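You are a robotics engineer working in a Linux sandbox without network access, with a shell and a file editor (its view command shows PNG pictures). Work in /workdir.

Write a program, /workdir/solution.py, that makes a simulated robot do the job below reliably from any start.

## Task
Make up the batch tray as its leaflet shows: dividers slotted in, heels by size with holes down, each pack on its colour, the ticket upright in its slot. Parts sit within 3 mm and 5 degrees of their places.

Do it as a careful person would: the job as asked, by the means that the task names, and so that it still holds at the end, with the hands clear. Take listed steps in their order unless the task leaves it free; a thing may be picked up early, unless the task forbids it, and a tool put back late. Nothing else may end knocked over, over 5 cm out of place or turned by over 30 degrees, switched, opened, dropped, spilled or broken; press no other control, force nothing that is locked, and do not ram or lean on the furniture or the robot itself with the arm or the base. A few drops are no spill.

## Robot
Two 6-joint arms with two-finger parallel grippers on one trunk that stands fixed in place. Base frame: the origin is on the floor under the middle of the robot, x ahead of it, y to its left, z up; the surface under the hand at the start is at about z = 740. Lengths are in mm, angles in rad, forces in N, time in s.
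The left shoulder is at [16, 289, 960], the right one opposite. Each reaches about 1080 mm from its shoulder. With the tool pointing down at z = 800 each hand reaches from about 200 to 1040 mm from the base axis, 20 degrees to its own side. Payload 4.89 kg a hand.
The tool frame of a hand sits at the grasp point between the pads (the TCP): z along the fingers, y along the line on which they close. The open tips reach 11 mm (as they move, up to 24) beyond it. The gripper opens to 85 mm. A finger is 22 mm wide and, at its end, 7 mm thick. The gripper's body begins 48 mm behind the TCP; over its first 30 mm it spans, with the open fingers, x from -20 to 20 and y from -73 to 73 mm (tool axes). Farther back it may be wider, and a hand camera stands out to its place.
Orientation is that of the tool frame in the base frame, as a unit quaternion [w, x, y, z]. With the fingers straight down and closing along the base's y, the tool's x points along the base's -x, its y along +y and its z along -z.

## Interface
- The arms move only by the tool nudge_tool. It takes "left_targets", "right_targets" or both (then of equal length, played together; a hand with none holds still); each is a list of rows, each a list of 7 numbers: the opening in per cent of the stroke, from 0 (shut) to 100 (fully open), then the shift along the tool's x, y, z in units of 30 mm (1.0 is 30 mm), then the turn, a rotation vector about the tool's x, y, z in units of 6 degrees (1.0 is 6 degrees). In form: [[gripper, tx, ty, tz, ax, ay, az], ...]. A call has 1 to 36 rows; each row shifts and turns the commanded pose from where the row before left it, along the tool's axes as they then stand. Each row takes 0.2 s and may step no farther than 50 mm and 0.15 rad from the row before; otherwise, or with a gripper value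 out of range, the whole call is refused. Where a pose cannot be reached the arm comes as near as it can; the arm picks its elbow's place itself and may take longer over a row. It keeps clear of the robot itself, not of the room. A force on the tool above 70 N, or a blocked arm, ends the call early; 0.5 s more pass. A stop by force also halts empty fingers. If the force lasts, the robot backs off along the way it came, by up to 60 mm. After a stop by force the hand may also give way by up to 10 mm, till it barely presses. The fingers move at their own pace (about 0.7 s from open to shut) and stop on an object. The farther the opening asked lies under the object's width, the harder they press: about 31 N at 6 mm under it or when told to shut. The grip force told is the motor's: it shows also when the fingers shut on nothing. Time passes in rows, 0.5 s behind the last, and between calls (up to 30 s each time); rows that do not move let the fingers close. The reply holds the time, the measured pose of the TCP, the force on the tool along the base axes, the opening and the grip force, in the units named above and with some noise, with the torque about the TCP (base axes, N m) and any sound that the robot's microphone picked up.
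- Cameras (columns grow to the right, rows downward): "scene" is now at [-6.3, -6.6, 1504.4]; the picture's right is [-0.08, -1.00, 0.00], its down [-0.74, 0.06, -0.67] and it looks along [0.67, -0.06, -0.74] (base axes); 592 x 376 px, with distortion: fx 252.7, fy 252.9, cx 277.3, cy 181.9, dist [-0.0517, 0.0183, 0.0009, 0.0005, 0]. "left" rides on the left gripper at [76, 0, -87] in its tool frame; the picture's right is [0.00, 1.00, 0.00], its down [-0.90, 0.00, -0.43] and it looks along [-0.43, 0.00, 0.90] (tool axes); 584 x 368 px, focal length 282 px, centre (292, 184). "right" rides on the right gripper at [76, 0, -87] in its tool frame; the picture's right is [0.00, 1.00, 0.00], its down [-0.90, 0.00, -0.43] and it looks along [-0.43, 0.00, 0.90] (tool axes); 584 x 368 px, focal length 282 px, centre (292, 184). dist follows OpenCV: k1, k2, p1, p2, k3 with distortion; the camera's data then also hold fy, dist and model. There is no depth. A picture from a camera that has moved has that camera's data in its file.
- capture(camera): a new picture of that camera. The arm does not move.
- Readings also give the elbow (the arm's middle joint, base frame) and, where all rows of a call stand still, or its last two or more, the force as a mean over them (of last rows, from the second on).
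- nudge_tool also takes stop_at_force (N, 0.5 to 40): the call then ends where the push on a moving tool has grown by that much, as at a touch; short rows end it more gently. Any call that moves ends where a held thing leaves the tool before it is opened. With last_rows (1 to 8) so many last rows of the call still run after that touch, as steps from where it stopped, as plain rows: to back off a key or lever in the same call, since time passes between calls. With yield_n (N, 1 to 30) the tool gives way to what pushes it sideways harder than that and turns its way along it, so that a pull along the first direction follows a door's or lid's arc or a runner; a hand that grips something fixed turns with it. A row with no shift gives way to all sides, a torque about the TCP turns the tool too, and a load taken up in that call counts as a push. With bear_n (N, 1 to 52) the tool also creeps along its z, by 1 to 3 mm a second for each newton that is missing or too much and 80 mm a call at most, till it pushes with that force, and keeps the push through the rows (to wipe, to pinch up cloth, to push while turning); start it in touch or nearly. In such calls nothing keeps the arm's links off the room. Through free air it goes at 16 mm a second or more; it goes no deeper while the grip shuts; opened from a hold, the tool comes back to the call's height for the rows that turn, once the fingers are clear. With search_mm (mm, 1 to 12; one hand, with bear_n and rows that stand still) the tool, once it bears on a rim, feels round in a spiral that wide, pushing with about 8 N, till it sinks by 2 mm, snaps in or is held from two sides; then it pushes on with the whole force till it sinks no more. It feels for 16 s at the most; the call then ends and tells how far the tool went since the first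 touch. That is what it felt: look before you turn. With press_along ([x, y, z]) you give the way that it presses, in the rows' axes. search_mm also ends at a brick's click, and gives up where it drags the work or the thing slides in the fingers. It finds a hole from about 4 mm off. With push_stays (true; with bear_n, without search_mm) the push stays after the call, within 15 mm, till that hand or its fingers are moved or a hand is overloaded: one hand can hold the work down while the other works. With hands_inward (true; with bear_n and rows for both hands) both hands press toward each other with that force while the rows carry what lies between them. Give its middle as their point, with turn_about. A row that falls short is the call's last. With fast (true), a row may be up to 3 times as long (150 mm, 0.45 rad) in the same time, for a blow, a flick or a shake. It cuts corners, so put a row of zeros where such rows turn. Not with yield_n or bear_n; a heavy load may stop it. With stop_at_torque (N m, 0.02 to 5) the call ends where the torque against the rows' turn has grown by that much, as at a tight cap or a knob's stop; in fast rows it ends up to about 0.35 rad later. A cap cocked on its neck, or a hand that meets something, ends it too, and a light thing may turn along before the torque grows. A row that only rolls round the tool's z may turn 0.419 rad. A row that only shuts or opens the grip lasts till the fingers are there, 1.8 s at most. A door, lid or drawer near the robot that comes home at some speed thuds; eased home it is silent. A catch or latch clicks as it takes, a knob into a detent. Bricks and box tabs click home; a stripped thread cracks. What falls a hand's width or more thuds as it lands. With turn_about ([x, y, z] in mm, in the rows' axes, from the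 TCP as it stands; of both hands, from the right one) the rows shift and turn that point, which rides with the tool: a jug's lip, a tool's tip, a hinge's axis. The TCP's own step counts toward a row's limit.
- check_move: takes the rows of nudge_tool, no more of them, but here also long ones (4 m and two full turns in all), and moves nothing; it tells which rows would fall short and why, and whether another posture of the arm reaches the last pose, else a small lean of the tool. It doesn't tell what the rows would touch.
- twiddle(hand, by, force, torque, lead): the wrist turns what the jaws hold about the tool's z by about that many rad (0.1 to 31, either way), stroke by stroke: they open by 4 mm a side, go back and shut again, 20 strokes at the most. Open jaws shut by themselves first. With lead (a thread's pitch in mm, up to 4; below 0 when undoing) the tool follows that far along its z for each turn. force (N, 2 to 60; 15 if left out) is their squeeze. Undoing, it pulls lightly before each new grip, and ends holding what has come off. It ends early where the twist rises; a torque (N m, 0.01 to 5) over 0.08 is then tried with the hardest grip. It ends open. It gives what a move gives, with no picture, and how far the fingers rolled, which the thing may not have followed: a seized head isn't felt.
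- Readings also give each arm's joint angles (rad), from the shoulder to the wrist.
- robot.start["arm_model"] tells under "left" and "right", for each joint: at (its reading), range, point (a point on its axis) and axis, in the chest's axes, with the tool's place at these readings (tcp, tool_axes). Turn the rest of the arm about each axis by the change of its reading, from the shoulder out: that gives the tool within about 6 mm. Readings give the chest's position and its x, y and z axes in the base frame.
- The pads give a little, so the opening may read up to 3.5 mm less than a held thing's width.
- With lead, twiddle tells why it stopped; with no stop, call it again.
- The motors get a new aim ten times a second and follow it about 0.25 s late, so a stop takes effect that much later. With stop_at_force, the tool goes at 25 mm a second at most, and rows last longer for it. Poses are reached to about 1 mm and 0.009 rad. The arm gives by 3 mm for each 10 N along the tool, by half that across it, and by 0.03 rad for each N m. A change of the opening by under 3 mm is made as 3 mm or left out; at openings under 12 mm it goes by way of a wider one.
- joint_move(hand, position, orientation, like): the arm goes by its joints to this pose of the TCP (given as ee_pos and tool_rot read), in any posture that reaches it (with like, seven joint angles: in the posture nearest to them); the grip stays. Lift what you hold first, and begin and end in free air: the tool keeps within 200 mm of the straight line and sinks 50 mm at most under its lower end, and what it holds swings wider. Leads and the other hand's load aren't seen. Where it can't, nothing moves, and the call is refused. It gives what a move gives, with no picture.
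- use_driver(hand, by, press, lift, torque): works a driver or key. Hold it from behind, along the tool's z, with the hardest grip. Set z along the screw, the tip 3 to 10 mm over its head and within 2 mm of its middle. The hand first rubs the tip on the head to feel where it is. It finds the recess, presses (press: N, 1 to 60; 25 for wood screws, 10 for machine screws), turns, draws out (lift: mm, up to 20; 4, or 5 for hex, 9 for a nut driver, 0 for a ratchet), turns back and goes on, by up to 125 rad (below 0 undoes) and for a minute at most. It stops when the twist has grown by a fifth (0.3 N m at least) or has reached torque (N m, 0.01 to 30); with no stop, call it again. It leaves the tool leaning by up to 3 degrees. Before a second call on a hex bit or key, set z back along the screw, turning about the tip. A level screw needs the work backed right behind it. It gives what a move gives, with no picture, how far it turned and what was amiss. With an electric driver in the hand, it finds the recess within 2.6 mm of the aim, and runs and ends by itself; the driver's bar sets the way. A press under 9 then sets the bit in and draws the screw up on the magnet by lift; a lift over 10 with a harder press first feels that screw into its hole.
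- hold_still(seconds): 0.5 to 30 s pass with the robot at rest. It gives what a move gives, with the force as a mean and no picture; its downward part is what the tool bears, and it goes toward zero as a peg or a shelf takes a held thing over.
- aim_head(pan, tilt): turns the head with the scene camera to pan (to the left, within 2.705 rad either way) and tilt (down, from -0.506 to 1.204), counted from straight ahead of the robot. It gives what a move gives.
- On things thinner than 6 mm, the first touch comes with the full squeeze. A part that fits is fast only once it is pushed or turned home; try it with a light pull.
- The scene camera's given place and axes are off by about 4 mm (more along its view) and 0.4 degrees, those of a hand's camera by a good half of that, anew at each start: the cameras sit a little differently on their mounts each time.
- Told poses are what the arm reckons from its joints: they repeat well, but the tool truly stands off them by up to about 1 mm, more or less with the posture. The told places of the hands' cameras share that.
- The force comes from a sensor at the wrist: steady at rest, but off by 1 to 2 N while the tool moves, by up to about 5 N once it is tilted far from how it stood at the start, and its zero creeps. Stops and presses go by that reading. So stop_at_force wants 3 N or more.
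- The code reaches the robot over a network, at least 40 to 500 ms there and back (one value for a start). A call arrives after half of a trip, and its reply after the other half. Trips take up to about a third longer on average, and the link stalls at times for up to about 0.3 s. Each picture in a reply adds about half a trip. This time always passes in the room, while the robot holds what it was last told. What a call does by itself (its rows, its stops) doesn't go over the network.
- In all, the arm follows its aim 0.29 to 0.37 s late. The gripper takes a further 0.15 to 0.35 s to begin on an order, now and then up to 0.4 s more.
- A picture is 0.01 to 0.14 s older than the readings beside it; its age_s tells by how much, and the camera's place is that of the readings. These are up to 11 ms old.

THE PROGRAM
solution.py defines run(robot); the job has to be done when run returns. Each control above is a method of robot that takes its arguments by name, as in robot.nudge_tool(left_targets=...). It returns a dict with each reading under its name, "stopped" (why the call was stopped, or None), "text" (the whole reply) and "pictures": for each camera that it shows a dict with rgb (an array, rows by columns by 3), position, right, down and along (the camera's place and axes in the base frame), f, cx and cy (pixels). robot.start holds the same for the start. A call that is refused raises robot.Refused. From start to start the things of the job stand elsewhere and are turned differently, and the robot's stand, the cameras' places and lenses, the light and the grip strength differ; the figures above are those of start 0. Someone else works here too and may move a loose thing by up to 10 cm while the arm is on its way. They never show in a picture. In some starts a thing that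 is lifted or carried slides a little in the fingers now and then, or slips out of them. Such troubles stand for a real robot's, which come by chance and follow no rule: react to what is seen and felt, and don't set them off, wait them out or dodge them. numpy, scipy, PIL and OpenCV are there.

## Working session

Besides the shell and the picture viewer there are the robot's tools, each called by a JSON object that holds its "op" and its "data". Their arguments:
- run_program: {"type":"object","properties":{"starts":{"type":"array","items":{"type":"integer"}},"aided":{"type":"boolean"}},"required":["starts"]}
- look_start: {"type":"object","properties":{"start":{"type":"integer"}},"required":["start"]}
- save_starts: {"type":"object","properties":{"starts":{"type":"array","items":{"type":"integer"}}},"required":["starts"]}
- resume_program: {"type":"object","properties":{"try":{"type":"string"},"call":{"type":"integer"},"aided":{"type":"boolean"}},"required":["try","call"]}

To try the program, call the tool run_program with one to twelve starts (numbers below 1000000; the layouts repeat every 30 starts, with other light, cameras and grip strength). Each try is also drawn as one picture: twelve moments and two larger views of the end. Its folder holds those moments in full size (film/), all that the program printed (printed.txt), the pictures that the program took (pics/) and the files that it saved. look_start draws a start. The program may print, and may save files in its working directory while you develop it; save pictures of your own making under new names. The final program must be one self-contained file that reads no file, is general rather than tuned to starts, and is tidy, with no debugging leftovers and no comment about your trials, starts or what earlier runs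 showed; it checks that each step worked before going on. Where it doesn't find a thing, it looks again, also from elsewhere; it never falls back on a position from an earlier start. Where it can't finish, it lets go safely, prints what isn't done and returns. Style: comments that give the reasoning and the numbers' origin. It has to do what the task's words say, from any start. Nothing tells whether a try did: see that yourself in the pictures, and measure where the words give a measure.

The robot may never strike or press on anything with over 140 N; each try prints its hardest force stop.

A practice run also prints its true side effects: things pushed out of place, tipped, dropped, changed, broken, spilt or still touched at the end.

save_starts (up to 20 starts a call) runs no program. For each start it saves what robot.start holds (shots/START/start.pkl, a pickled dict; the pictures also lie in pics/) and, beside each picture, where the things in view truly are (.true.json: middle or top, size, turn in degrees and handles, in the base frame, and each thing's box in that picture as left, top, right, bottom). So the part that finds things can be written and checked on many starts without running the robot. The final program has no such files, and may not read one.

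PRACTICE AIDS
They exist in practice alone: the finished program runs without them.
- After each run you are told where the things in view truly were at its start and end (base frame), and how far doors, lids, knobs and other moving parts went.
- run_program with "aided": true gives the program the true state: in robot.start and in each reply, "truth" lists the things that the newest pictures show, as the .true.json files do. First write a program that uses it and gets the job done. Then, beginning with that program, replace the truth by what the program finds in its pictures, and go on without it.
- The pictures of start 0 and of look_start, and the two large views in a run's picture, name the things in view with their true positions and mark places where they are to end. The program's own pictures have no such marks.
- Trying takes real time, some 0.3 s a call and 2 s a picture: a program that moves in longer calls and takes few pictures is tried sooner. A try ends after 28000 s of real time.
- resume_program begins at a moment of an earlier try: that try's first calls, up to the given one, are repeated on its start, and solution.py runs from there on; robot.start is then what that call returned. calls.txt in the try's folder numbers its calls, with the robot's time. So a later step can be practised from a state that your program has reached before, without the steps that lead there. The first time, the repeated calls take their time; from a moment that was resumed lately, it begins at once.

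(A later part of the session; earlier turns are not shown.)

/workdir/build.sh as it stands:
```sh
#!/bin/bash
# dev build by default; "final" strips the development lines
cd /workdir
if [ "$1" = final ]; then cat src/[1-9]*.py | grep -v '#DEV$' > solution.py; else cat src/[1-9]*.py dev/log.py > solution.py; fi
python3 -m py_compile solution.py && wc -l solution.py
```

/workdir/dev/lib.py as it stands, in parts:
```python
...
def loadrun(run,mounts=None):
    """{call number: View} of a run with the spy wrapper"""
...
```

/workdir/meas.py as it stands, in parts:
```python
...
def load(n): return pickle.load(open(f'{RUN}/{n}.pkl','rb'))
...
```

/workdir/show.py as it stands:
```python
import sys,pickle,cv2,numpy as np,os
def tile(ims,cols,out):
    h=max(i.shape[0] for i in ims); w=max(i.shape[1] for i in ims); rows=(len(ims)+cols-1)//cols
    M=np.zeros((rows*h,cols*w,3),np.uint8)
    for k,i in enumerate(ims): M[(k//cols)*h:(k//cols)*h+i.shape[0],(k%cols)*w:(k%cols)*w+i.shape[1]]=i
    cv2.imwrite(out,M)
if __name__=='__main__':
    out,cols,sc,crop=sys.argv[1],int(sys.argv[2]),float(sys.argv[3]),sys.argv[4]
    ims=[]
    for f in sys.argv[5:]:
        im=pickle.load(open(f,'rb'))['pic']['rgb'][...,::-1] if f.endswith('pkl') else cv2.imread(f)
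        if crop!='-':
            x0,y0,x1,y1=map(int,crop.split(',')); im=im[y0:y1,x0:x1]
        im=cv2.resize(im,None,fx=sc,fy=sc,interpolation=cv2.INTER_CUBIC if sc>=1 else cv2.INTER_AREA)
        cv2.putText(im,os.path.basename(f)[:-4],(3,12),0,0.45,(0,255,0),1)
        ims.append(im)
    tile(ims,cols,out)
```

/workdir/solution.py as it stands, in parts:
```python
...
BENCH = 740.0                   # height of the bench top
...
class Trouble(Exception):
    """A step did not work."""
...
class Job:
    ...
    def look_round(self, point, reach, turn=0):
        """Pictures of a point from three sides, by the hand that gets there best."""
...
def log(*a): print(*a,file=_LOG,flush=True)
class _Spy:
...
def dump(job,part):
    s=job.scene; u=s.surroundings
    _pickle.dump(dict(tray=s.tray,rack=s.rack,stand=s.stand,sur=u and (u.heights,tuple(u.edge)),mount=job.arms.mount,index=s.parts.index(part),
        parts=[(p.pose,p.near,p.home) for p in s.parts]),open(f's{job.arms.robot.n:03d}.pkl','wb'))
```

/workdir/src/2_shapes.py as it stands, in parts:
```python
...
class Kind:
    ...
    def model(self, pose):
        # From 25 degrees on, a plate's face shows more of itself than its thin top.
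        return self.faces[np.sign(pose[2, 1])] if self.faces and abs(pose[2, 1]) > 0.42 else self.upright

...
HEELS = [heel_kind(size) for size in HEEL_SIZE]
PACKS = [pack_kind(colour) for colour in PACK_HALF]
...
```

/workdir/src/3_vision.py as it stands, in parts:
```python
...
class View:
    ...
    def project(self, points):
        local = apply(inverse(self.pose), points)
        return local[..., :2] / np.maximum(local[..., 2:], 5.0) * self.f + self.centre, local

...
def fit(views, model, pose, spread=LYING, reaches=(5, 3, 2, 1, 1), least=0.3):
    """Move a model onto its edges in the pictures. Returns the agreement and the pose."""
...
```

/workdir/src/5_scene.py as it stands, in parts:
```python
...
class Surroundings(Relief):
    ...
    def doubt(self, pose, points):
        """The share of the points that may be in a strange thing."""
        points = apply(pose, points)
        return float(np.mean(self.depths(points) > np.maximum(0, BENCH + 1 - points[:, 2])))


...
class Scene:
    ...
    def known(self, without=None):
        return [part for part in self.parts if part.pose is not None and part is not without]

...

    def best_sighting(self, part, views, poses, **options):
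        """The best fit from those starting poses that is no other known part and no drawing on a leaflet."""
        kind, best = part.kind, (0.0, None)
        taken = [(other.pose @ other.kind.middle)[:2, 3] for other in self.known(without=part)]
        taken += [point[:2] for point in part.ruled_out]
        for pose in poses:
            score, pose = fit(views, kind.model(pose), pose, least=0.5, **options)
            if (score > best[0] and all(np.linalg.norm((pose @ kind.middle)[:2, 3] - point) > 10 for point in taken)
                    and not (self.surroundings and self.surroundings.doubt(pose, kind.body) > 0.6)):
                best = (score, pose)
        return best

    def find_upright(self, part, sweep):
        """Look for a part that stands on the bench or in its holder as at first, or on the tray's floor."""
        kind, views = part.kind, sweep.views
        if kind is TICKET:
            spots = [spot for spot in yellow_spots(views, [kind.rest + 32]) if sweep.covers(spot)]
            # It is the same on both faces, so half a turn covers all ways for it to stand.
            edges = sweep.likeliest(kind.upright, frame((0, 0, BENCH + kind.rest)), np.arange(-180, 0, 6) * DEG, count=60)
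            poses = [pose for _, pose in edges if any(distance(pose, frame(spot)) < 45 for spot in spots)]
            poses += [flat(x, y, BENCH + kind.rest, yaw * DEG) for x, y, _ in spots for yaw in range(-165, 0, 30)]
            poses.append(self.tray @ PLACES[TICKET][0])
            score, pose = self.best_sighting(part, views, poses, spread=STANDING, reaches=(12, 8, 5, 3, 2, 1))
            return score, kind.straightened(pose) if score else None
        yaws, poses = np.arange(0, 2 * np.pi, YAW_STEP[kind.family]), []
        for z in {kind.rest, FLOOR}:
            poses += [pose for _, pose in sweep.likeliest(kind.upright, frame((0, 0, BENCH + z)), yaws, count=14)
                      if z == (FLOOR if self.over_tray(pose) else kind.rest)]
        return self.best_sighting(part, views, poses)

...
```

```bash
cd /workdir && python3 - <<'E'
p='src/5_scene.py'; s=open(p).read()
old=s[s.index("    def best_sighting"):s.index("    def find_upright")]
new='''    def best_sighting(self, part, views, poses, **options):
        """The best fit from those starting poses that is no other part and no drawing on a leaflet."""
        kind = part.kind
        taken = [(other.pose @ other.kind.middle)[:2, 3] for other in self.known(without=part)]
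        taken += [point[:2] for point in part.ruled_out]
        siblings = [other for other in HEELS + PACKS if other.family == kind.family and other is not kind]
        fits = [fit(views, kind.model(pose), pose, least=0.5, **options) for pose in poses]
        for score, pose in sorted(fits, key=lambda result: -result[0]):
            if (score > 0 and all(np.linalg.norm((pose @ kind.middle)[:2, 3] - point) > 10 for point in taken)
                    and not (self.surroundings and self.surroundings.doubt(pose, kind.body) > 0.6)
                    and all(fit(views, other.upright, pose, least=0.5, **options)[0] < score for other in siblings)):
                return score, pose
        return 0.0, None

'''
s=s.replace(old,new); open(p,'w').write(s)
E
cat t10.py; grep -n 'ticket t=' -A14 runs/017_start121/log.txt | cut -c1-170; ls runs/017_start121/s*.pkl | tail -3; sed -n 255,280p runs/017_start121/calls.txt
```

```text
exec(open('dev/lib.py').read())
ims=[]
for r in sys.argv[1:]:
    r=glob.glob('runs/01[45]_start'+r)[0]
    tray,mounts=pickle.load(open(r+'/cal.pickle','rb')); V=list(loadrun(r,mounts).values())[:12]
    TT={(t['name'],tuple(t['centre'])):t for v in V if v.truth for t in v.truth}.values()
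    sc=Scene(tray); t0=time.time()
    sw=Sweep(V,(750.,0.),(400.,660.),80)
    out=[]
    for part in sc.parts:
        if part.kind.family=='divider': continue
        s,pose=sc.find_upright(part,sw)
        L=[t for t in TT if all(w in t['name'] for w in str(part.kind).split()) and 'stand' not in t['name']]
        d=min([distance(pose,truth_pose(t)) for t in L],default=-1) if pose is not None else -1
        if s>0.5: sc.settle(part,pose)
        out.append('%s %.2f/%.0f'%(str(part.kind)[:3],s,d))
    # what is left over when all are known
    fl=[]
    for k in HEELS+PACKS+[TICKET]:
        fl.append(sc.find_upright(Part(k),sw)[0])
    print(r[-7:],' '.join(out),'false',np.array(fl),'%.0fs'%(time.time()-t0),flush=True)
257:ticket t=552.0 at [895.87  49.48 748.01   0.     0.   -83.65] off [-237.06   63.18   -3.99    0.      0.      6.08]
258-  plan Plan left price 18.0 grasp 11.7 to [ 82. 132.  12.  -0.]
259-  #267 picture left
260-  look 0.58 [-0.    0.77  0.17] 
261-  grip 1.5 of 2.0 opening 30 [-0.9, -0.1, -0.7]
262-  carry lifts [0 0 0 0 0 0 0 0 0]
263-  #273 picture left
264-  held 
265-  tray 1.0 [ 0.08 -0.65  0.08]
266-  end in 0.4 [-1.7, -0.8, -0.9]
267-  #276 t=583.0 stopped: stopped in row 19 (left hand): the force on the tool changed by as much as was asked; the commanded pose now lies on the row's line, as far al
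268-  at wall True 2.5 [-1.1, -1.4, -1.1]
269-  level False [-0.6, -0.7, -1.4] [0.0, -0.15, 0.06]
270-  #278 t=589.6 stopped: stopped in row 11 (left hand): the force on the tool changed by as much as was asked; the commanded pose now lies on the row's line, as far al
271-  seated -0.3 [-0.5, -1.3, 0.2]
runs/017_start121/s236.pkl
runs/017_start121/s250.pkl
runs/017_start121/s264.pkl
255 534.8 s nudge_tool
256 536.3 s nudge_tool
257 542.5 s nudge_tool
258 542.5 s capture
259 543.5 s nudge_tool
260 547.6 s nudge_tool
261 549.0 s nudge_tool
262 550.3 s nudge_tool
263 552.0 s nudge_tool
264 552.1 s capture
265 556.0 s nudge_tool
266 560.1 s nudge_tool
267 560.2 s capture
268 562.4 s nudge_tool
269 566.5 s nudge_tool
270 568.4 s nudge_tool
271 569.9 s nudge_tool
272 572.7 s nudge_tool
273 572.7 s capture
274 575.1 s nudge_tool
275 578.6 s nudge_tool
276 583.0 s nudge_tool
277 586.7 s nudge_tool
278 589.6 s nudge_tool
279 591.3 s nudge_tool
280 592.6 s nudge_tool
```

```bash
cd /workdir && cat > dev/drop.py <<'E'

# ---- emulated drops (development only)
DROP={'ticket':1}      # family -> how many times
ONLY=('ticket',)
LOOK_ONLY=True
_carry=Job.carry; _count=collections.Counter(); _sab=[None]
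def _dropping(self,part,hand,grasp,end):
    f=part.kind.family
    if _count[id(part)]<DROP.get(f,0):
        _count[id(part)]+=1
        _sab[0]=ROWS_AT[int(abs(self.scene.tray[0,3]*1000+self.arms.reading['clock']*10))%len(ROWS_AT)]
    return _carry(self,part,hand,grasp,end)
ROWS_AT=(0,1,1,2,2,3)
Job.carry=_dropping
_get=_Spy.__getattr__
def _getattr(s,name):
    call=_get(s,name)
    if name!='nudge_tool' or _sab[0] is None: return call
    def sab(**k):
        n=_sab[0]; _sab[0]=None; log('  EMULATED DROP at row',n)
        for key in k:
            if key.endswith('targets'): k[key]=[[r[0]+(22 if i>=n else 0)]+r[1:] for i,r in enumerate(k[key][:n+3])]
        return call(**k)
    return sab
_Spy.__getattr__=_getattr
_steps=Job.steps
Job.steps=lambda self:[s for s in _steps(self) if s[0].kind.family in ONLY]
if LOOK_ONLY:
    _find=Job.find
    def _look(self,part):
        if not _count[id(part)]: return _find(self,part)
        dump(self,part); self.look_round(np.r_[part.near[:2],BENCH+20],260+0.7*part.kind.half_length,0)
        log('TRUTH',[(t['name'],t['centre'],t['yaw'],t['tilt']) for t in self.arms.robot.truth or [] if 'ticket' in t['name']])
        raise Trouble('looked')
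    Job.find=_look
E
./build.sh && cat dev/drop.py >> solution.py
```

```text
1920 solution.py
```

{"op": "run_program", "data": {"starts": [120,124,125,126,127,128,129,130,131,132,133,134], "aided": true}}

```text
start 120: the program ran to its end; ended at 114 s after 40 calls; force stops 0; side effects: none; picture: runs/019_start120/film.png
truly, at the start (base frame, mm): wooden batch tray middle [651.0, -49.0, 754.0], turned -91.0 degrees; small bare heel middle [510.0, -474.0, 748.0], turned -98.0 degrees; small bare heel middle [734.0, 363.0, 748.0], turned 123.0 degrees; banded pack of grey covers middle [558.0, -315.0, 751.0], turned -101.0 degrees; medium bare heel middle [517.0, 378.0, 749.0], turned 51.0 degrees; medium bare heel middle [597.0, -458.0, 749.0], turned 116.0 degrees; banded pack of white covers middle [850.0, -298.0, 751.0], turned -16.0 degrees; large bare heel middle [702.0, -458.0, 751.0], turned 8.0 degrees; large bare heel middle [601.0, 346.0, 751.0], turned 88.0 degrees; banded pack of red covers middle [707.0, -313.0, 751.0], turned -106.0 degrees; long divider middle [691.0, 259.0, 757.0], turned -12.0 degrees; short divider middle [678.0, 201.0, 757.0], turned -12.0 degrees; long divider middle [684.0, 230.0, 757.0], turned -12.0 degrees; short divider middle [671.0, 172.0, 757.0], turned -12.0 degrees; yellow batch ticket middle [825.0, 22.0, 775.0], turned -95.0 degrees; divider rack middle [681.0, 216.0, 747.0], turned -102.0 degrees
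truly, at the end (base frame, mm): wooden batch tray middle [651.0, -49.0, 754.0], turned -91.0 degrees; small bare heel middle [510.0, -474.0, 748.0], turned -98.0 degrees; small bare heel middle [734.0, 363.0, 748.0], turned 123.0 degrees; banded pack of grey covers middle [558.0, -315.0, 751.0], turned -101.0 degrees; medium bare heel middle [517.0, 378.0, 749.0], turned 51.0 degrees; medium bare heel middle [597.0, -458.0, 749.0], turned 116.0 degrees; banded pack of white covers middle [850.0, -298.0, 751.0], turned -16.0 degrees; large bare heel middle [702.0, -458.0, 751.0], turned 8.0 degrees; large bare heel middle [601.0, 346.0, 751.0], turned 88.0 degrees; banded pack of red covers middle [707.0, -313.0, 751.0], turned -106.0 degrees; long divider middle [691.0, 259.0, 757.0], turned -12.0 degrees; short divider middle [678.0, 201.0, 757.0], turned -12.0 degrees; long divider middle [684.0, 230.0, 757.0], turned -12.0 degrees; short divider middle [671.0, 172.0, 757.0], turned -12.0 degrees; yellow batch ticket middle [789.0, 24.0, 766.0], turned -93.0 degrees; address label middle [703.0, 485.0, 815.0], turned -90.0 degrees
Trying again, as the part has left the fingers.
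Stopped, as looked. Not done: ticket.

start 124: the program ran to its end; ended at 125 s after 48 calls; force stops 0; side effects: none; picture: runs/019_start124/film.png
truly, at the start (base frame, mm): wooden batch tray middle [657.0, -60.0, 754.0], turned -90.0 degrees; small bare heel middle [555.0, -516.0, 748.0], turned -100.0 degrees; small bare heel middle [849.0, 308.0, 748.0], turned -7.0 degrees; banded pack of grey covers middle [517.0, -400.0, 751.0], turned 105.0 degrees; medium bare heel middle [525.0, 355.0, 749.0], turned 112.0 degrees; medium bare heel middle [633.0, -514.0, 749.0], turned 130.0 degrees; banded pack of white covers middle [806.0, -289.0, 751.0], turned 15.0 degrees; large bare heel middle [743.0, -409.0, 751.0], turned 91.0 degrees; large bare heel middle [657.0, 343.0, 751.0], turned -134.0 degrees; banded pack of red covers middle [643.0, -321.0, 751.0], turned -65.0 degrees; long divider middle [683.0, 256.0, 757.0], turned 3.0 degrees; short divider middle [686.0, 196.0, 757.0], turned 3.0 degrees; long divider middle [685.0, 226.0, 757.0], turned 3.0 degrees; short divider middle [688.0, 166.0, 757.0], turned 3.0 degrees; yellow batch ticket middle [844.0, -52.0, 775.0], turned -59.0 degrees; divider rack middle [686.0, 211.0, 747.0], turned -87.0 degrees
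truly, at the end (base frame, mm): wooden batch tray middle [657.0, -60.0, 754.0], turned -90.0 degrees; small bare heel middle [555.0, -516.0, 748.0], turned -100.0 degrees; small bare heel middle [849.0, 308.0, 748.0], turned -7.0 degrees; banded pack of grey covers middle [517.0, -400.0, 751.0], turned 105.0 degrees; medium bare heel middle [525.0, 355.0, 749.0], turned 112.0 degrees; medium bare heel middle [633.0, -514.0, 749.0], turned 130.0 degrees; banded pack of white covers middle [806.0, -289.0, 751.0], turned 15.0 degrees; large bare heel middle [743.0, -409.0, 751.0], turned 91.0 degrees; large bare heel middle [657.0, 343.0, 751.0], turned -134.0 degrees; banded pack of red covers middle [643.0, -321.0, 751.0], turned -65.0 degrees; long divider middle [683.0, 256.0, 757.0], turned 3.0 degrees; short divider middle [686.0, 196.0, 757.0], turned 3.0 degrees; long divider middle [685.0, 226.0, 757.0], turned 3.0 degrees; short divider middle [688.0, 166.0, 757.0], turned 3.0 degrees; yellow batch ticket middle [802.0, -69.0, 760.0], turned -69.0 degrees; address label middle [703.0, 485.0, 815.0], turned -90.0 degrees
Trying again, as the part has left the fingers.
Stopped, as looked. Not done: ticket.

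start 125: the program ran to its end; ended at 107 s after 37 calls; force stops 0; side effects: none; picture: runs/019_start125/film.png
truly, at the start (base frame, mm): wooden batch tray middle [648.0, 52.0, 754.0], turned -89.0 degrees; small bare heel middle [544.0, -431.0, 748.0], turned 3.0 degrees; small bare heel middle [835.0, 435.0, 748.0], turned 142.0 degrees; banded pack of grey covers middle [642.0, -288.0, 751.0], turned -84.0 degrees; medium bare heel middle [519.0, 447.0, 749.0], turned 50.0 degrees; medium bare heel middle [640.0, -406.0, 749.0], turned 42.0 degrees; banded pack of white covers middle [771.0, -182.0, 751.0], turned 169.0 degrees; large bare heel middle [757.0, -351.0, 751.0], turned -59.0 degrees; large bare heel middle [659.0, 437.0, 751.0], turned -134.0 degrees; banded pack of red covers middle [877.0, -355.0, 751.0], turned -82.0 degrees; long divider middle [678.0, 350.0, 757.0], turned 5.0 degrees; short divider middle [684.0, 290.0, 757.0], turned 5.0 degrees; long divider middle [681.0, 320.0, 757.0], turned 5.0 degrees; short divider middle [687.0, 260.0, 757.0], turned 5.0 degrees; yellow batch ticket middle [846.0, 163.0, 775.0], turned -94.0 degrees; divider rack middle [682.0, 305.0, 747.0], turned -85.0 degrees
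truly, at the end (base frame, mm): wooden batch tray middle [648.0, 52.0, 754.0], turned -89.0 degrees; small bare heel middle [544.0, -431.0, 748.0], turned 3.0 degrees; small bare heel middle [835.0, 435.0, 748.0], turned 142.0 degrees; banded pack of grey covers middle [642.0, -288.0, 751.0], turned -84.0 degrees; medium bare heel middle [519.0, 447.0, 749.0], turned 50.0 degrees; medium bare heel middle [640.0, -406.0, 749.0], turned 42.0 degrees; banded pack of white covers middle [771.0, -182.0, 751.0], turned 169.0 degrees; large bare heel middle [757.0, -351.0, 751.0], turned -59.0 degrees; large bare heel middle [659.0, 437.0, 751.0], turned -134.0 degrees; banded pack of red covers middle [877.0, -355.0, 751.0], turned -82.0 degrees; long divider middle [678.0, 350.0, 757.0], turned 5.0 degrees; short divider middle [684.0, 290.0, 757.0], turned 5.0 degrees; long divider middle [681.0, 320.0, 757.0], turned 5.0 degrees; short divider middle [687.0, 260.0, 757.0], turned 5.0 degrees; yellow batch ticket middle [795.0, 86.0, 741.0], turned -85.0 degrees; star nut middle [513.0, -650.0, 749.0], turned -90.0 degrees
Trying again, as the part has left the fingers.
Stopped, as looked. Not done: ticket.

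start 126: the program ran to its end; ended at 109 s after 38 calls; force stops 0; side effects: none; picture: runs/019_start126/film.png
truly, at the start (base frame, mm): wooden batch tray middle [782.0, -2.0, 754.0], turned -86.0 degrees; small bare heel middle [654.0, -310.0, 748.0], turned -157.0 degrees; small bare heel middle [914.0, 420.0, 748.0], turned 156.0 degrees; banded pack of grey covers middle [729.0, -289.0, 751.0], turned 95.0 degrees; medium bare heel middle [701.0, 416.0, 749.0], turned 91.0 degrees; medium bare heel middle [684.0, -437.0, 749.0], turned 26.0 degrees; banded pack of white covers middle [956.0, -289.0, 751.0], turned 145.0 degrees; large bare heel middle [971.0, -418.0, 751.0], turned -55.0 degrees; large bare heel middle [814.0, 406.0, 751.0], turned -66.0 degrees; banded pack of red covers middle [830.0, -285.0, 751.0], turned -77.0 degrees; long divider middle [828.0, 306.0, 757.0], turned -1.0 degrees; short divider middle [827.0, 246.0, 757.0], turned -1.0 degrees; long divider middle [828.0, 276.0, 757.0], turned -1.0 degrees; short divider middle [826.0, 216.0, 757.0], turned -1.0 degrees; yellow batch ticket middle [975.0, 52.0, 775.0], turned -110.0 degrees; feed plate middle [760.0, -560.0, 761.0], turned 0.0 degrees
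truly, at the end (base frame, mm): wooden batch tray middle [782.0, -2.0, 754.0], turned -86.0 degrees; small bare heel middle [654.0, -310.0, 748.0], turned -157.0 degrees; small bare heel middle [914.0, 420.0, 748.0], turned 156.0 degrees; banded pack of grey covers middle [729.0, -289.0, 751.0], turned 95.0 degrees; medium bare heel middle [701.0, 416.0, 749.0], turned 91.0 degrees; medium bare heel middle [684.0, -437.0, 749.0], turned 26.0 degrees; banded pack of white covers middle [956.0, -289.0, 751.0], turned 145.0 degrees; large bare heel middle [971.0, -418.0, 751.0], turned -55.0 degrees; large bare heel middle [814.0, 406.0, 751.0], turned -66.0 degrees; banded pack of red covers middle [830.0, -285.0, 751.0], turned -77.0 degrees; long divider middle [828.0, 306.0, 757.0], turned -1.0 degrees; short divider middle [827.0, 246.0, 757.0], turned -1.0 degrees; long divider middle [828.0, 276.0, 757.0], turned -1.0 degrees; short divider middle [826.0, 216.0, 757.0], turned -1.0 degrees; yellow batch ticket middle [962.0, 47.0, 782.0], turned -110.0 degrees; star nut middle [663.0, -700.0, 749.0], turned -90.0 degrees
Trying again, as the part has left the fingers.
Stopped, as looked. Not done: ticket.

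start 127: the program ran to its end; ended at 109 s after 37 calls; force stops 0; side effects: none; picture: runs/019_start127/film.png
truly, at the start (base frame, mm): wooden batch tray middle [590.0, -23.0, 754.0], turned -89.0 degrees; small bare heel middle [522.0, -466.0, 748.0], turned -124.0 degrees; small bare heel middle [727.0, 365.0, 748.0], turned -138.0 degrees; banded pack of grey covers middle [697.0, -269.0, 751.0], turned -7.0 degrees; medium bare heel middle [526.0, 392.0, 749.0], turned 55.0 degrees; medium bare heel middle [655.0, -391.0, 749.0], turned 89.0 degrees; banded pack of white covers middle [839.0, -345.0, 751.0], turned -102.0 degrees; large bare heel middle [746.0, -414.0, 751.0], turned 96.0 degrees; large bare heel middle [632.0, 410.0, 751.0], turned -5.0 degrees; banded pack of red covers middle [538.0, -281.0, 751.0], turned -175.0 degrees; long divider middle [624.0, 294.0, 757.0], turned -3.0 degrees; short divider middle [620.0, 234.0, 757.0], turned -3.0 degrees; long divider middle [622.0, 264.0, 757.0], turned -3.0 degrees; short divider middle [619.0, 204.0, 757.0], turned -3.0 degrees; yellow batch ticket middle [767.0, 116.0, 775.0], turned -77.0 degrees; divider rack middle [621.0, 249.0, 747.0], turned -93.0 degrees
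truly, at the end (base frame, mm): wooden batch tray middle [590.0, -23.0, 754.0], turned -89.0 degrees; small bare heel middle [522.0, -466.0, 748.0], turned -124.0 degrees; small bare heel middle [727.0, 365.0, 748.0], turned -138.0 degrees; banded pack of grey covers middle [697.0, -269.0, 751.0], turned -7.0 degrees; medium bare heel middle [526.0, 392.0, 749.0], turned 55.0 degrees; medium bare heel middle [655.0, -391.0, 749.0], turned 89.0 degrees; banded pack of white covers middle [839.0, -345.0, 751.0], turned -102.0 degrees; large bare heel middle [746.0, -414.0, 751.0], turned 96.0 degrees; large bare heel middle [632.0, 410.0, 751.0], turned -5.0 degrees; banded pack of red covers middle [538.0, -281.0, 751.0], turned -175.0 degrees; long divider middle [624.0, 294.0, 757.0], turned -3.0 degrees; short divider middle [620.0, 234.0, 757.0], turned -3.0 degrees; long divider middle [622.0, 264.0, 757.0], turned -3.0 degrees; short divider middle [619.0, 204.0, 757.0], turned -3.0 degrees; yellow batch ticket middle [767.0, 115.0, 775.0], turned -78.0 degrees; address label middle [653.0, 535.0, 815.0], turned -90.0 degrees
Trying again, as the part has left the fingers.
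Stopped, as looked. Not done: ticket.

start 128: the program ran to its end; ended at 117 s after 41 calls; force stops 0; side effects: none; picture: runs/019_start128/film.png
truly, at the start (base frame, mm): wooden batch tray middle [743.0, 56.0, 754.0], turned -87.0 degrees; small bare heel middle [620.0, -400.0, 748.0], turned -51.0 degrees; small bare heel middle [1016.0, 476.0, 748.0], turned -95.0 degrees; banded pack of grey covers middle [630.0, -228.0, 751.0], turned 9.0 degrees; medium bare heel middle [619.0, 509.0, 749.0], turned -33.0 degrees; medium bare heel middle [725.0, -365.0, 749.0], turned -80.0 degrees; banded pack of white covers middle [877.0, -210.0, 751.0], turned -32.0 degrees; large bare heel middle [822.0, -375.0, 751.0], turned 76.0 degrees; large bare heel middle [781.0, 434.0, 751.0], turned -84.0 degrees; banded pack of red covers middle [750.0, -232.0, 751.0], turned -86.0 degrees; long divider middle [749.0, 352.0, 757.0], turned 1.0 degrees; short divider middle [750.0, 292.0, 757.0], turned 1.0 degrees; long divider middle [749.0, 322.0, 757.0], turned 1.0 degrees; short divider middle [751.0, 262.0, 757.0], turned 1.0 degrees; yellow batch ticket middle [928.0, 36.0, 775.0], turned -96.0 degrees; divider rack middle [750.0, 307.0, 747.0], turned -89.0 degrees
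truly, at the end (base frame, mm): wooden batch tray middle [743.0, 56.0, 754.0], turned -87.0 degrees; small bare heel middle [620.0, -400.0, 748.0], turned -51.0 degrees; small bare heel middle [1016.0, 476.0, 748.0], turned -95.0 degrees; banded pack of grey covers middle [630.0, -228.0, 751.0], turned 9.0 degrees; medium bare heel middle [619.0, 509.0, 749.0], turned -33.0 degrees; medium bare heel middle [725.0, -365.0, 749.0], turned -80.0 degrees; banded pack of white covers middle [877.0, -210.0, 751.0], turned -32.0 degrees; large bare heel middle [822.0, -375.0, 751.0], turned 76.0 degrees; large bare heel middle [781.0, 434.0, 751.0], turned -84.0 degrees; banded pack of red covers middle [750.0, -232.0, 751.0], turned -86.0 degrees; long divider middle [749.0, 352.0, 757.0], turned 1.0 degrees; short divider middle [750.0, 292.0, 757.0], turned 1.0 degrees; long divider middle [749.0, 322.0, 757.0], turned 1.0 degrees; short divider middle [751.0, 262.0, 757.0], turned 1.0 degrees; yellow batch ticket middle [890.0, 3.0, 762.0], turned -75.0 degrees; star nut middle [613.0, -650.0, 749.0], turned -90.0 degrees
Trying again, as the part has left the fingers.
Stopped, as looked. Not done: ticket.

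start 129: the program ran to its end; ended at 106 s after 38 calls; force stops 0; side effects: none; picture: runs/019_start129/film.png
truly, at the start (base frame, mm): wooden batch tray middle [757.0, 40.0, 754.0], turned -90.0 degrees; small bare heel middle [665.0, -380.0, 748.0], turned -4.0 degrees; small bare heel middle [905.0, 466.0, 748.0], turned -172.0 degrees; banded pack of grey covers middle [582.0, 93.0, 751.0], turned -88.0 degrees; medium bare heel middle [663.0, 529.0, 749.0], turned 180.0 degrees; medium bare heel middle [856.0, -337.0, 749.0], turned 87.0 degrees; banded pack of white covers middle [988.0, -287.0, 751.0], turned -166.0 degrees; large bare heel middle [783.0, -339.0, 751.0], turned 101.0 degrees; large bare heel middle [670.0, 354.0, 751.0], turned -6.0 degrees; banded pack of red covers middle [786.0, -214.0, 751.0], turned 7.0 degrees; long divider middle [880.0, 353.0, 757.0], turned -6.0 degrees; short divider middle [874.0, 294.0, 757.0], turned -6.0 degrees; long divider middle [877.0, 324.0, 757.0], turned -6.0 degrees; short divider middle [871.0, 264.0, 757.0], turned -6.0 degrees; yellow batch ticket middle [954.0, 37.0, 775.0], turned -92.0 degrees; divider rack middle [876.0, 309.0, 747.0], turned -96.0 degrees
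truly, at the end (base frame, mm): wooden batch tray middle [757.0, 40.0, 754.0], turned -90.0 degrees; small bare heel middle [665.0, -380.0, 748.0], turned -4.0 degrees; small bare heel middle [905.0, 466.0, 748.0], turned -172.0 degrees; banded pack of grey covers middle [582.0, 93.0, 751.0], turned -88.0 degrees; medium bare heel middle [663.0, 529.0, 749.0], turned 180.0 degrees; medium bare heel middle [856.0, -337.0, 749.0], turned 87.0 degrees; banded pack of white covers middle [988.0, -287.0, 751.0], turned -166.0 degrees; large bare heel middle [783.0, -339.0, 751.0], turned 101.0 degrees; large bare heel middle [670.0, 354.0, 751.0], turned -6.0 degrees; banded pack of red covers middle [786.0, -214.0, 751.0], turned 7.0 degrees; long divider middle [880.0, 353.0, 757.0], turned -6.0 degrees; short divider middle [874.0, 294.0, 757.0], turned -6.0 degrees; long divider middle [877.0, 324.0, 757.0], turned -6.0 degrees; short divider middle [871.0, 264.0, 757.0], turned -6.0 degrees; yellow batch ticket middle [903.0, 34.0, 745.0], turned -90.0 degrees; star nut middle [613.0, -650.0, 749.0], turned -90.0 degrees
Trying again, as the part has left the fingers.
Stopped, as looked. Not done: ticket.

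start 130: the program ran to its end; ended at 131 s after 46 calls; force stops 0; side effects: none; picture: runs/019_start130/film.png
truly, at the start (base frame, mm): wooden batch tray middle [707.0, -60.0, 754.0], turned -90.0 degrees; small bare heel middle [662.0, -510.0, 748.0], turned 43.0 degrees; small bare heel middle [716.0, 385.0, 748.0], turned -166.0 degrees; banded pack of grey covers middle [533.0, -215.0, 751.0], turned -91.0 degrees; medium bare heel middle [627.0, 329.0, 749.0], turned -57.0 degrees; medium bare heel middle [567.0, -395.0, 749.0], turned 11.0 degrees; banded pack of white covers middle [917.0, -323.0, 751.0], turned -37.0 degrees; large bare heel middle [853.0, -454.0, 751.0], turned 22.0 degrees; large bare heel middle [772.0, 300.0, 751.0], turned 0.0 degrees; banded pack of red covers middle [691.0, -325.0, 751.0], turned 113.0 degrees; long divider middle [748.0, 234.0, 757.0], turned 4.0 degrees; short divider middle [752.0, 174.0, 757.0], turned 4.0 degrees; long divider middle [750.0, 204.0, 757.0], turned 4.0 degrees; short divider middle [755.0, 144.0, 757.0], turned 4.0 degrees; yellow batch ticket middle [881.0, 37.0, 775.0], turned -105.0 degrees; feed plate middle [660.0, -610.0, 761.0], turned 0.0 degrees
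truly, at the end (base frame, mm): wooden batch tray middle [707.0, -60.0, 754.0], turned -90.0 degrees; small bare heel middle [662.0, -510.0, 748.0], turned 43.0 degrees; small bare heel middle [716.0, 385.0, 748.0], turned -166.0 degrees; banded pack of grey covers middle [533.0, -215.0, 751.0], turned -91.0 degrees; medium bare heel middle [627.0, 329.0, 749.0], turned -57.0 degrees; medium bare heel middle [567.0, -395.0, 749.0], turned 11.0 degrees; banded pack of white covers middle [917.0, -323.0, 751.0], turned -37.0 degrees; large bare heel middle [853.0, -454.0, 751.0], turned 22.0 degrees; large bare heel middle [772.0, 300.0, 751.0], turned 0.0 degrees; banded pack of red covers middle [691.0, -325.0, 751.0], turned 113.0 degrees; long divider middle [748.0, 234.0, 757.0], turned 4.0 degrees; short divider middle [752.0, 174.0, 757.0], turned 4.0 degrees; long divider middle [750.0, 204.0, 757.0], turned 4.0 degrees; short divider middle [755.0, 144.0, 757.0], turned 4.0 degrees; yellow batch ticket middle [853.0, -27.0, 741.0], turned -90.0 degrees; feed plate middle [660.0, -610.0, 761.0], turned 0.0 degrees
Trying again, as the part has left the fingers.
Stopped, as looked. Not done: ticket.

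start 131: the program ran to its end; ended at 114 s after 43 calls; force stops 0; side effects: none; picture: runs/019_start131/film.png
truly, at the start (base frame, mm): wooden batch tray middle [644.0, 65.0, 754.0], turned -90.0 degrees; small bare heel middle [518.0, -321.0, 748.0], turned -115.0 degrees; small bare heel middle [807.0, 414.0, 748.0], turned 22.0 degrees; banded pack of grey covers middle [553.0, -193.0, 751.0], turned 38.0 degrees; medium bare heel middle [573.0, 463.0, 749.0], turned 12.0 degrees; medium bare heel middle [524.0, -418.0, 749.0], turned -53.0 degrees; banded pack of white covers middle [870.0, -255.0, 751.0], turned 103.0 degrees; large bare heel middle [807.0, -398.0, 751.0], turned 40.0 degrees; large bare heel middle [666.0, 448.0, 751.0], turned 40.0 degrees; banded pack of red covers middle [713.0, -210.0, 751.0], turned -77.0 degrees; long divider middle [655.0, 350.0, 757.0], turned 0.0 degrees; short divider middle [655.0, 290.0, 757.0], turned 0.0 degrees; long divider middle [655.0, 320.0, 757.0], turned 0.0 degrees; short divider middle [655.0, 260.0, 757.0], turned 0.0 degrees; yellow batch ticket middle [826.0, 112.0, 775.0], turned -74.0 degrees; feed plate middle [610.0, -510.0, 761.0], turned 0.0 degrees
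truly, at the end (base frame, mm): wooden batch tray middle [644.0, 65.0, 754.0], turned -90.0 degrees; small bare heel middle [518.0, -321.0, 748.0], turned -115.0 degrees; small bare heel middle [807.0, 414.0, 748.0], turned 22.0 degrees; banded pack of grey covers middle [553.0, -193.0, 751.0], turned 38.0 degrees; medium bare heel middle [573.0, 463.0, 749.0], turned 12.0 degrees; medium bare heel middle [524.0, -418.0, 749.0], turned -53.0 degrees; banded pack of white covers middle [870.0, -255.0, 751.0], turned 103.0 degrees; large bare heel middle [807.0, -398.0, 751.0], turned 40.0 degrees; large bare heel middle [666.0, 448.0, 751.0], turned 40.0 degrees; banded pack of red covers middle [713.0, -210.0, 751.0], turned -77.0 degrees; long divider middle [655.0, 350.0, 757.0], turned 0.0 degrees; short divider middle [655.0, 290.0, 757.0], turned 0.0 degrees; long divider middle [655.0, 320.0, 757.0], turned 0.0 degrees; short divider middle [655.0, 260.0, 757.0], turned 0.0 degrees; yellow batch ticket middle [794.0, 57.0, 754.0], turned -74.0 degrees; star nut middle [513.0, -650.0, 749.0], turned -90.0 degrees
Trying again, as the part has left the fingers.
Stopped, as looked. Not done: ticket.

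start 132: the program ran to its end; ended at 102 s after 37 calls; force stops 0; side effects: none; picture: runs/019_start132/film.png
truly, at the start (base frame, mm): wooden batch tray middle [692.0, 11.0, 754.0], turned -89.0 degrees; small bare heel middle [551.0, -490.0, 748.0], turned -26.0 degrees; small bare heel middle [867.0, 406.0, 748.0], turned -167.0 degrees; banded pack of grey covers middle [577.0, -370.0, 751.0], turned -94.0 degrees; medium bare heel middle [579.0, 417.0, 749.0], turned -51.0 degrees; medium bare heel middle [671.0, -474.0, 749.0], turned -143.0 degrees; banded pack of white covers middle [752.0, -200.0, 751.0], turned -179.0 degrees; large bare heel middle [802.0, -429.0, 751.0], turned 24.0 degrees; large bare heel middle [672.0, 419.0, 751.0], turned -49.0 degrees; banded pack of red covers middle [682.0, -322.0, 751.0], turned -70.0 degrees; long divider middle [697.0, 313.0, 757.0], turned 2.0 degrees; short divider middle [699.0, 253.0, 757.0], turned 2.0 degrees; long divider middle [698.0, 283.0, 757.0], turned 2.0 degrees; short divider middle [700.0, 223.0, 757.0], turned 2.0 degrees; yellow batch ticket middle [864.0, 165.0, 775.0], turned -86.0 degrees; divider rack middle [698.0, 268.0, 747.0], turned -88.0 degrees
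truly, at the end (base frame, mm): wooden batch tray middle [692.0, 11.0, 754.0], turned -89.0 degrees; small bare heel middle [551.0, -490.0, 748.0], turned -26.0 degrees; small bare heel middle [867.0, 406.0, 748.0], turned -167.0 degrees; banded pack of grey covers middle [577.0, -370.0, 751.0], turned -94.0 degrees; medium bare heel middle [579.0, 417.0, 749.0], turned -51.0 degrees; medium bare heel middle [671.0, -474.0, 749.0], turned -143.0 degrees; banded pack of white covers middle [752.0, -200.0, 751.0], turned -179.0 degrees; large bare heel middle [802.0, -429.0, 751.0], turned 24.0 degrees; large bare heel middle [672.0, 419.0, 751.0], turned -49.0 degrees; banded pack of red covers middle [682.0, -322.0, 751.0], turned -70.0 degrees; long divider middle [697.0, 313.0, 757.0], turned 2.0 degrees; short divider middle [699.0, 253.0, 757.0], turned 2.0 degrees; long divider middle [698.0, 283.0, 757.0], turned 2.0 degrees; short divider middle [700.0, 223.0, 757.0], turned 2.0 degrees; yellow batch ticket middle [864.0, 162.0, 775.0], turned -86.0 degrees; feed plate middle [660.0, -560.0, 761.0], turned 0.0 degrees
Trying again, as the part has left the fingers.
Stopped, as looked. Not done: ticket.

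start 133: the program ran to its end; ended at 107 s after 40 calls; force stops 0; side effects: none; picture: runs/019_start133/film.png
truly, at the start (base frame, mm): wooden batch tray middle [633.0, -43.0, 754.0], turned -94.0 degrees; small bare heel middle [585.0, -507.0, 748.0], turned 161.0 degrees; small bare heel middle [705.0, 340.0, 748.0], turned -87.0 degrees; banded pack of grey covers middle [545.0, -312.0, 751.0], turned -98.0 degrees; medium bare heel middle [500.0, 307.0, 749.0], turned 118.0 degrees; medium bare heel middle [704.0, -500.0, 749.0], turned -140.0 degrees; banded pack of white covers middle [883.0, -317.0, 751.0], turned 149.0 degrees; large bare heel middle [831.0, -424.0, 751.0], turned 22.0 degrees; large bare heel middle [593.0, 311.0, 751.0], turned -157.0 degrees; banded pack of red covers middle [667.0, -343.0, 751.0], turned -106.0 degrees; long divider middle [655.0, 250.0, 757.0], turned 0.0 degrees; short divider middle [655.0, 190.0, 757.0], turned 0.0 degrees; long divider middle [655.0, 220.0, 757.0], turned 0.0 degrees; short divider middle [655.0, 160.0, 757.0], turned 0.0 degrees; yellow batch ticket middle [824.0, 11.0, 775.0], turned -87.0 degrees; feed plate middle [610.0, -610.0, 761.0], turned 0.0 degrees
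truly, at the end (base frame, mm): wooden batch tray middle [633.0, -43.0, 754.0], turned -94.0 degrees; small bare heel middle [585.0, -507.0, 748.0], turned 161.0 degrees; small bare heel middle [705.0, 340.0, 748.0], turned -87.0 degrees; banded pack of grey covers middle [545.0, -312.0, 751.0], turned -98.0 degrees; medium bare heel middle [500.0, 307.0, 749.0], turned 118.0 degrees; medium bare heel middle [704.0, -500.0, 749.0], turned -140.0 degrees; banded pack of white covers middle [883.0, -317.0, 751.0], turned 149.0 degrees; large bare heel middle [831.0, -424.0, 751.0], turned 22.0 degrees; large bare heel middle [593.0, 311.0, 751.0], turned -157.0 degrees; banded pack of red covers middle [667.0, -343.0, 751.0], turned -106.0 degrees; long divider middle [655.0, 250.0, 757.0], turned 0.0 degrees; short divider middle [655.0, 190.0, 757.0], turned 0.0 degrees; long divider middle [655.0, 220.0, 757.0], turned 0.0 degrees; short divider middle [655.0, 160.0, 757.0], turned 0.0 degrees; yellow batch ticket middle [786.0, -63.0, 741.0], turned -80.0 degrees; address label middle [703.0, 485.0, 815.0], turned -90.0 degrees
Trying again, as the part has left the fingers.
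Stopped, as looked. Not done: ticket.

start 134: the program ran to its end; ended at 107 s after 37 calls; force stops 0; side effects: none; picture: runs/019_start134/film.png
truly, at the start (base frame, mm): wooden batch tray middle [639.0, 44.0, 754.0], turned -89.0 degrees; small bare heel middle [506.0, -213.0, 748.0], turned -112.0 degrees; small bare heel middle [739.0, 471.0, 748.0], turned 69.0 degrees; banded pack of grey covers middle [830.0, -181.0, 751.0], turned 95.0 degrees; medium bare heel middle [520.0, 492.0, 749.0], turned 78.0 degrees; medium bare heel middle [585.0, -368.0, 749.0], turned -160.0 degrees; banded pack of white covers middle [734.0, -260.0, 751.0], turned -94.0 degrees; large bare heel middle [800.0, -379.0, 751.0], turned 170.0 degrees; large bare heel middle [646.0, 476.0, 751.0], turned -17.0 degrees; banded pack of red covers middle [620.0, -218.0, 751.0], turned -133.0 degrees; long divider middle [724.0, 361.0, 757.0], turned 6.0 degrees; short divider middle [730.0, 302.0, 757.0], turned 6.0 degrees; long divider middle [727.0, 331.0, 757.0], turned 6.0 degrees; short divider middle [733.0, 272.0, 757.0], turned 6.0 degrees; yellow batch ticket middle [855.0, 53.0, 775.0], turned -68.0 degrees; divider rack middle [729.0, 316.0, 747.0], turned -84.0 degrees
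truly, at the end (base frame, mm): wooden batch tray middle [639.0, 44.0, 754.0], turned -89.0 degrees; small bare heel middle [506.0, -213.0, 748.0], turned -112.0 degrees; small bare heel middle [739.0, 471.0, 748.0], turned 69.0 degrees; banded pack of grey covers middle [830.0, -181.0, 751.0], turned 95.0 degrees; medium bare heel middle [520.0, 492.0, 749.0], turned 78.0 degrees; medium bare heel middle [585.0, -368.0, 749.0], turned -160.0 degrees; banded pack of white covers middle [734.0, -260.0, 751.0], turned -94.0 degrees; large bare heel middle [800.0, -379.0, 751.0], turned 170.0 degrees; large bare heel middle [646.0, 476.0, 751.0], turned -17.0 degrees; banded pack of red covers middle [620.0, -218.0, 751.0], turned -133.0 degrees; long divider middle [724.0, 361.0, 757.0], turned 6.0 degrees; short divider middle [730.0, 302.0, 757.0], turned 6.0 degrees; long divider middle [727.0, 331.0, 757.0], turned 6.0 degrees; short divider middle [733.0, 272.0, 757.0], turned 6.0 degrees; yellow batch ticket middle [806.0, 34.0, 745.0], turned -72.0 degrees; star nut middle [513.0, -650.0, 749.0], turned -90.0 degrees
Trying again, as the part has left the fingers.
Stopped, as looked. Not done: ticket.
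```

```bash
cd /workdir && for r in runs/019_*; do echo $r $(grep -h 'EMUL\|^TRUTH' $r/log.txt | tr '\n' ' ' | cut -c1-220); done; cat > t19.py <<'E'
exec(open('dev/lib.py').read())
ims=[]
for r in sorted(glob.glob('runs/019*')):
    _,mounts=pickle.load(open(r+'/cal.pickle','rb')); V=list(loadrun(r,mounts).values())[-3:]
    t=[t for v in V for t in v.truth if t['name']=='yellow batch ticket']
    c=np.array(t[0]['centre'],float) if t else np.array([800,0,750.])
    row=[]
    for v in V:
        p=v.project(c[None])[0][0]
        im=cv2.getRectSubPix(np.ascontiguousarray(v.rgb[...,::-1]),(170,150),(float(p[0]),float(p[1])))
        im=cv2.resize(im,None,fx=1.5,fy=1.5,interpolation=cv2.INTER_CUBIC); cv2.putText(im,r[-3:],(3,14),0,.5,(0,255,0),1); row.append(im)
    ims.append(np.hstack(row))
cv2.imwrite('v/a.png',np.vstack([np.hstack(ims[i:i+2]) for i in range(0,12,2)]))
E
python3 t19.py
```

```text
runs/019_start120 EMULATED DROP at row 1 TRUTH [('yellow batch ticket', [789.0, 24.0, 766.0], -93.0, 83), ('ticket stand', [822.0, 23.0, 751.0], -95.0, 0)]
runs/019_start124 EMULATED DROP at row 2 TRUTH [('yellow batch ticket', [802.0, -69.0, 760.0], -69.0, 67), ('ticket stand', [844.0, -52.0, 751.0], -59.0, 0)]
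runs/019_start125 EMULATED DROP at row 3 TRUTH [('yellow batch ticket', [795.0, 86.0, 741.0], -85.0, 90)]
runs/019_start126 EMULATED DROP at row 1 TRUTH [('yellow batch ticket', [962.0, 47.0, 782.0], -110.0, 18), ('ticket stand', [972.0, 53.0, 751.0], -110.0, 0)]
runs/019_start127 EMULATED DROP at row 2 TRUTH [('yellow batch ticket', [767.0, 115.0, 775.0], -78.0, 0), ('ticket stand', [767.0, 116.0, 751.0], -78.0, 0)]
runs/019_start128 EMULATED DROP at row 1 TRUTH [('yellow batch ticket', [890.0, 3.0, 762.0], -75.0, 61), ('ticket stand', [922.0, 37.0, 751.0], -95.0, 0)]
runs/019_start129 EMULATED DROP at row 0 TRUTH [('yellow batch ticket', [903.0, 34.0, 745.0], -90.0, 99), ('ticket stand', [948.0, 37.0, 751.0], -91.0, 0)]
runs/019_start130 EMULATED DROP at row 2 TRUTH [('yellow batch ticket', [853.0, -27.0, 741.0], -90.0, 90), ('ticket stand', [881.0, 37.0, 751.0], -105.0, 0)]
runs/019_start131 EMULATED DROP at row 2 TRUTH [('yellow batch ticket', [794.0, 57.0, 754.0], -74.0, 62), ('ticket stand', [825.0, 112.0, 751.0], -74.0, 0)]
runs/019_start132 EMULATED DROP at row 0 TRUTH [('yellow batch ticket', [864.0, 162.0, 775.0], -86.0, 0), ('ticket stand', [864.0, 165.0, 751.0], -86.0, 0)]
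runs/019_start133 EMULATED DROP at row 3 TRUTH [('yellow batch ticket', [786.0, -63.0, 741.0], -80.0, 90), ('ticket stand', [821.0, 11.0, 751.0], -87.0, 0)]
runs/019_start134 EMULATED DROP at row 2 TRUTH [('yellow batch ticket', [806.0, 34.0, 745.0], -72.0, 98), ('ticket stand', [853.0, 52.0, 751.0], -68.0, 0)]
```

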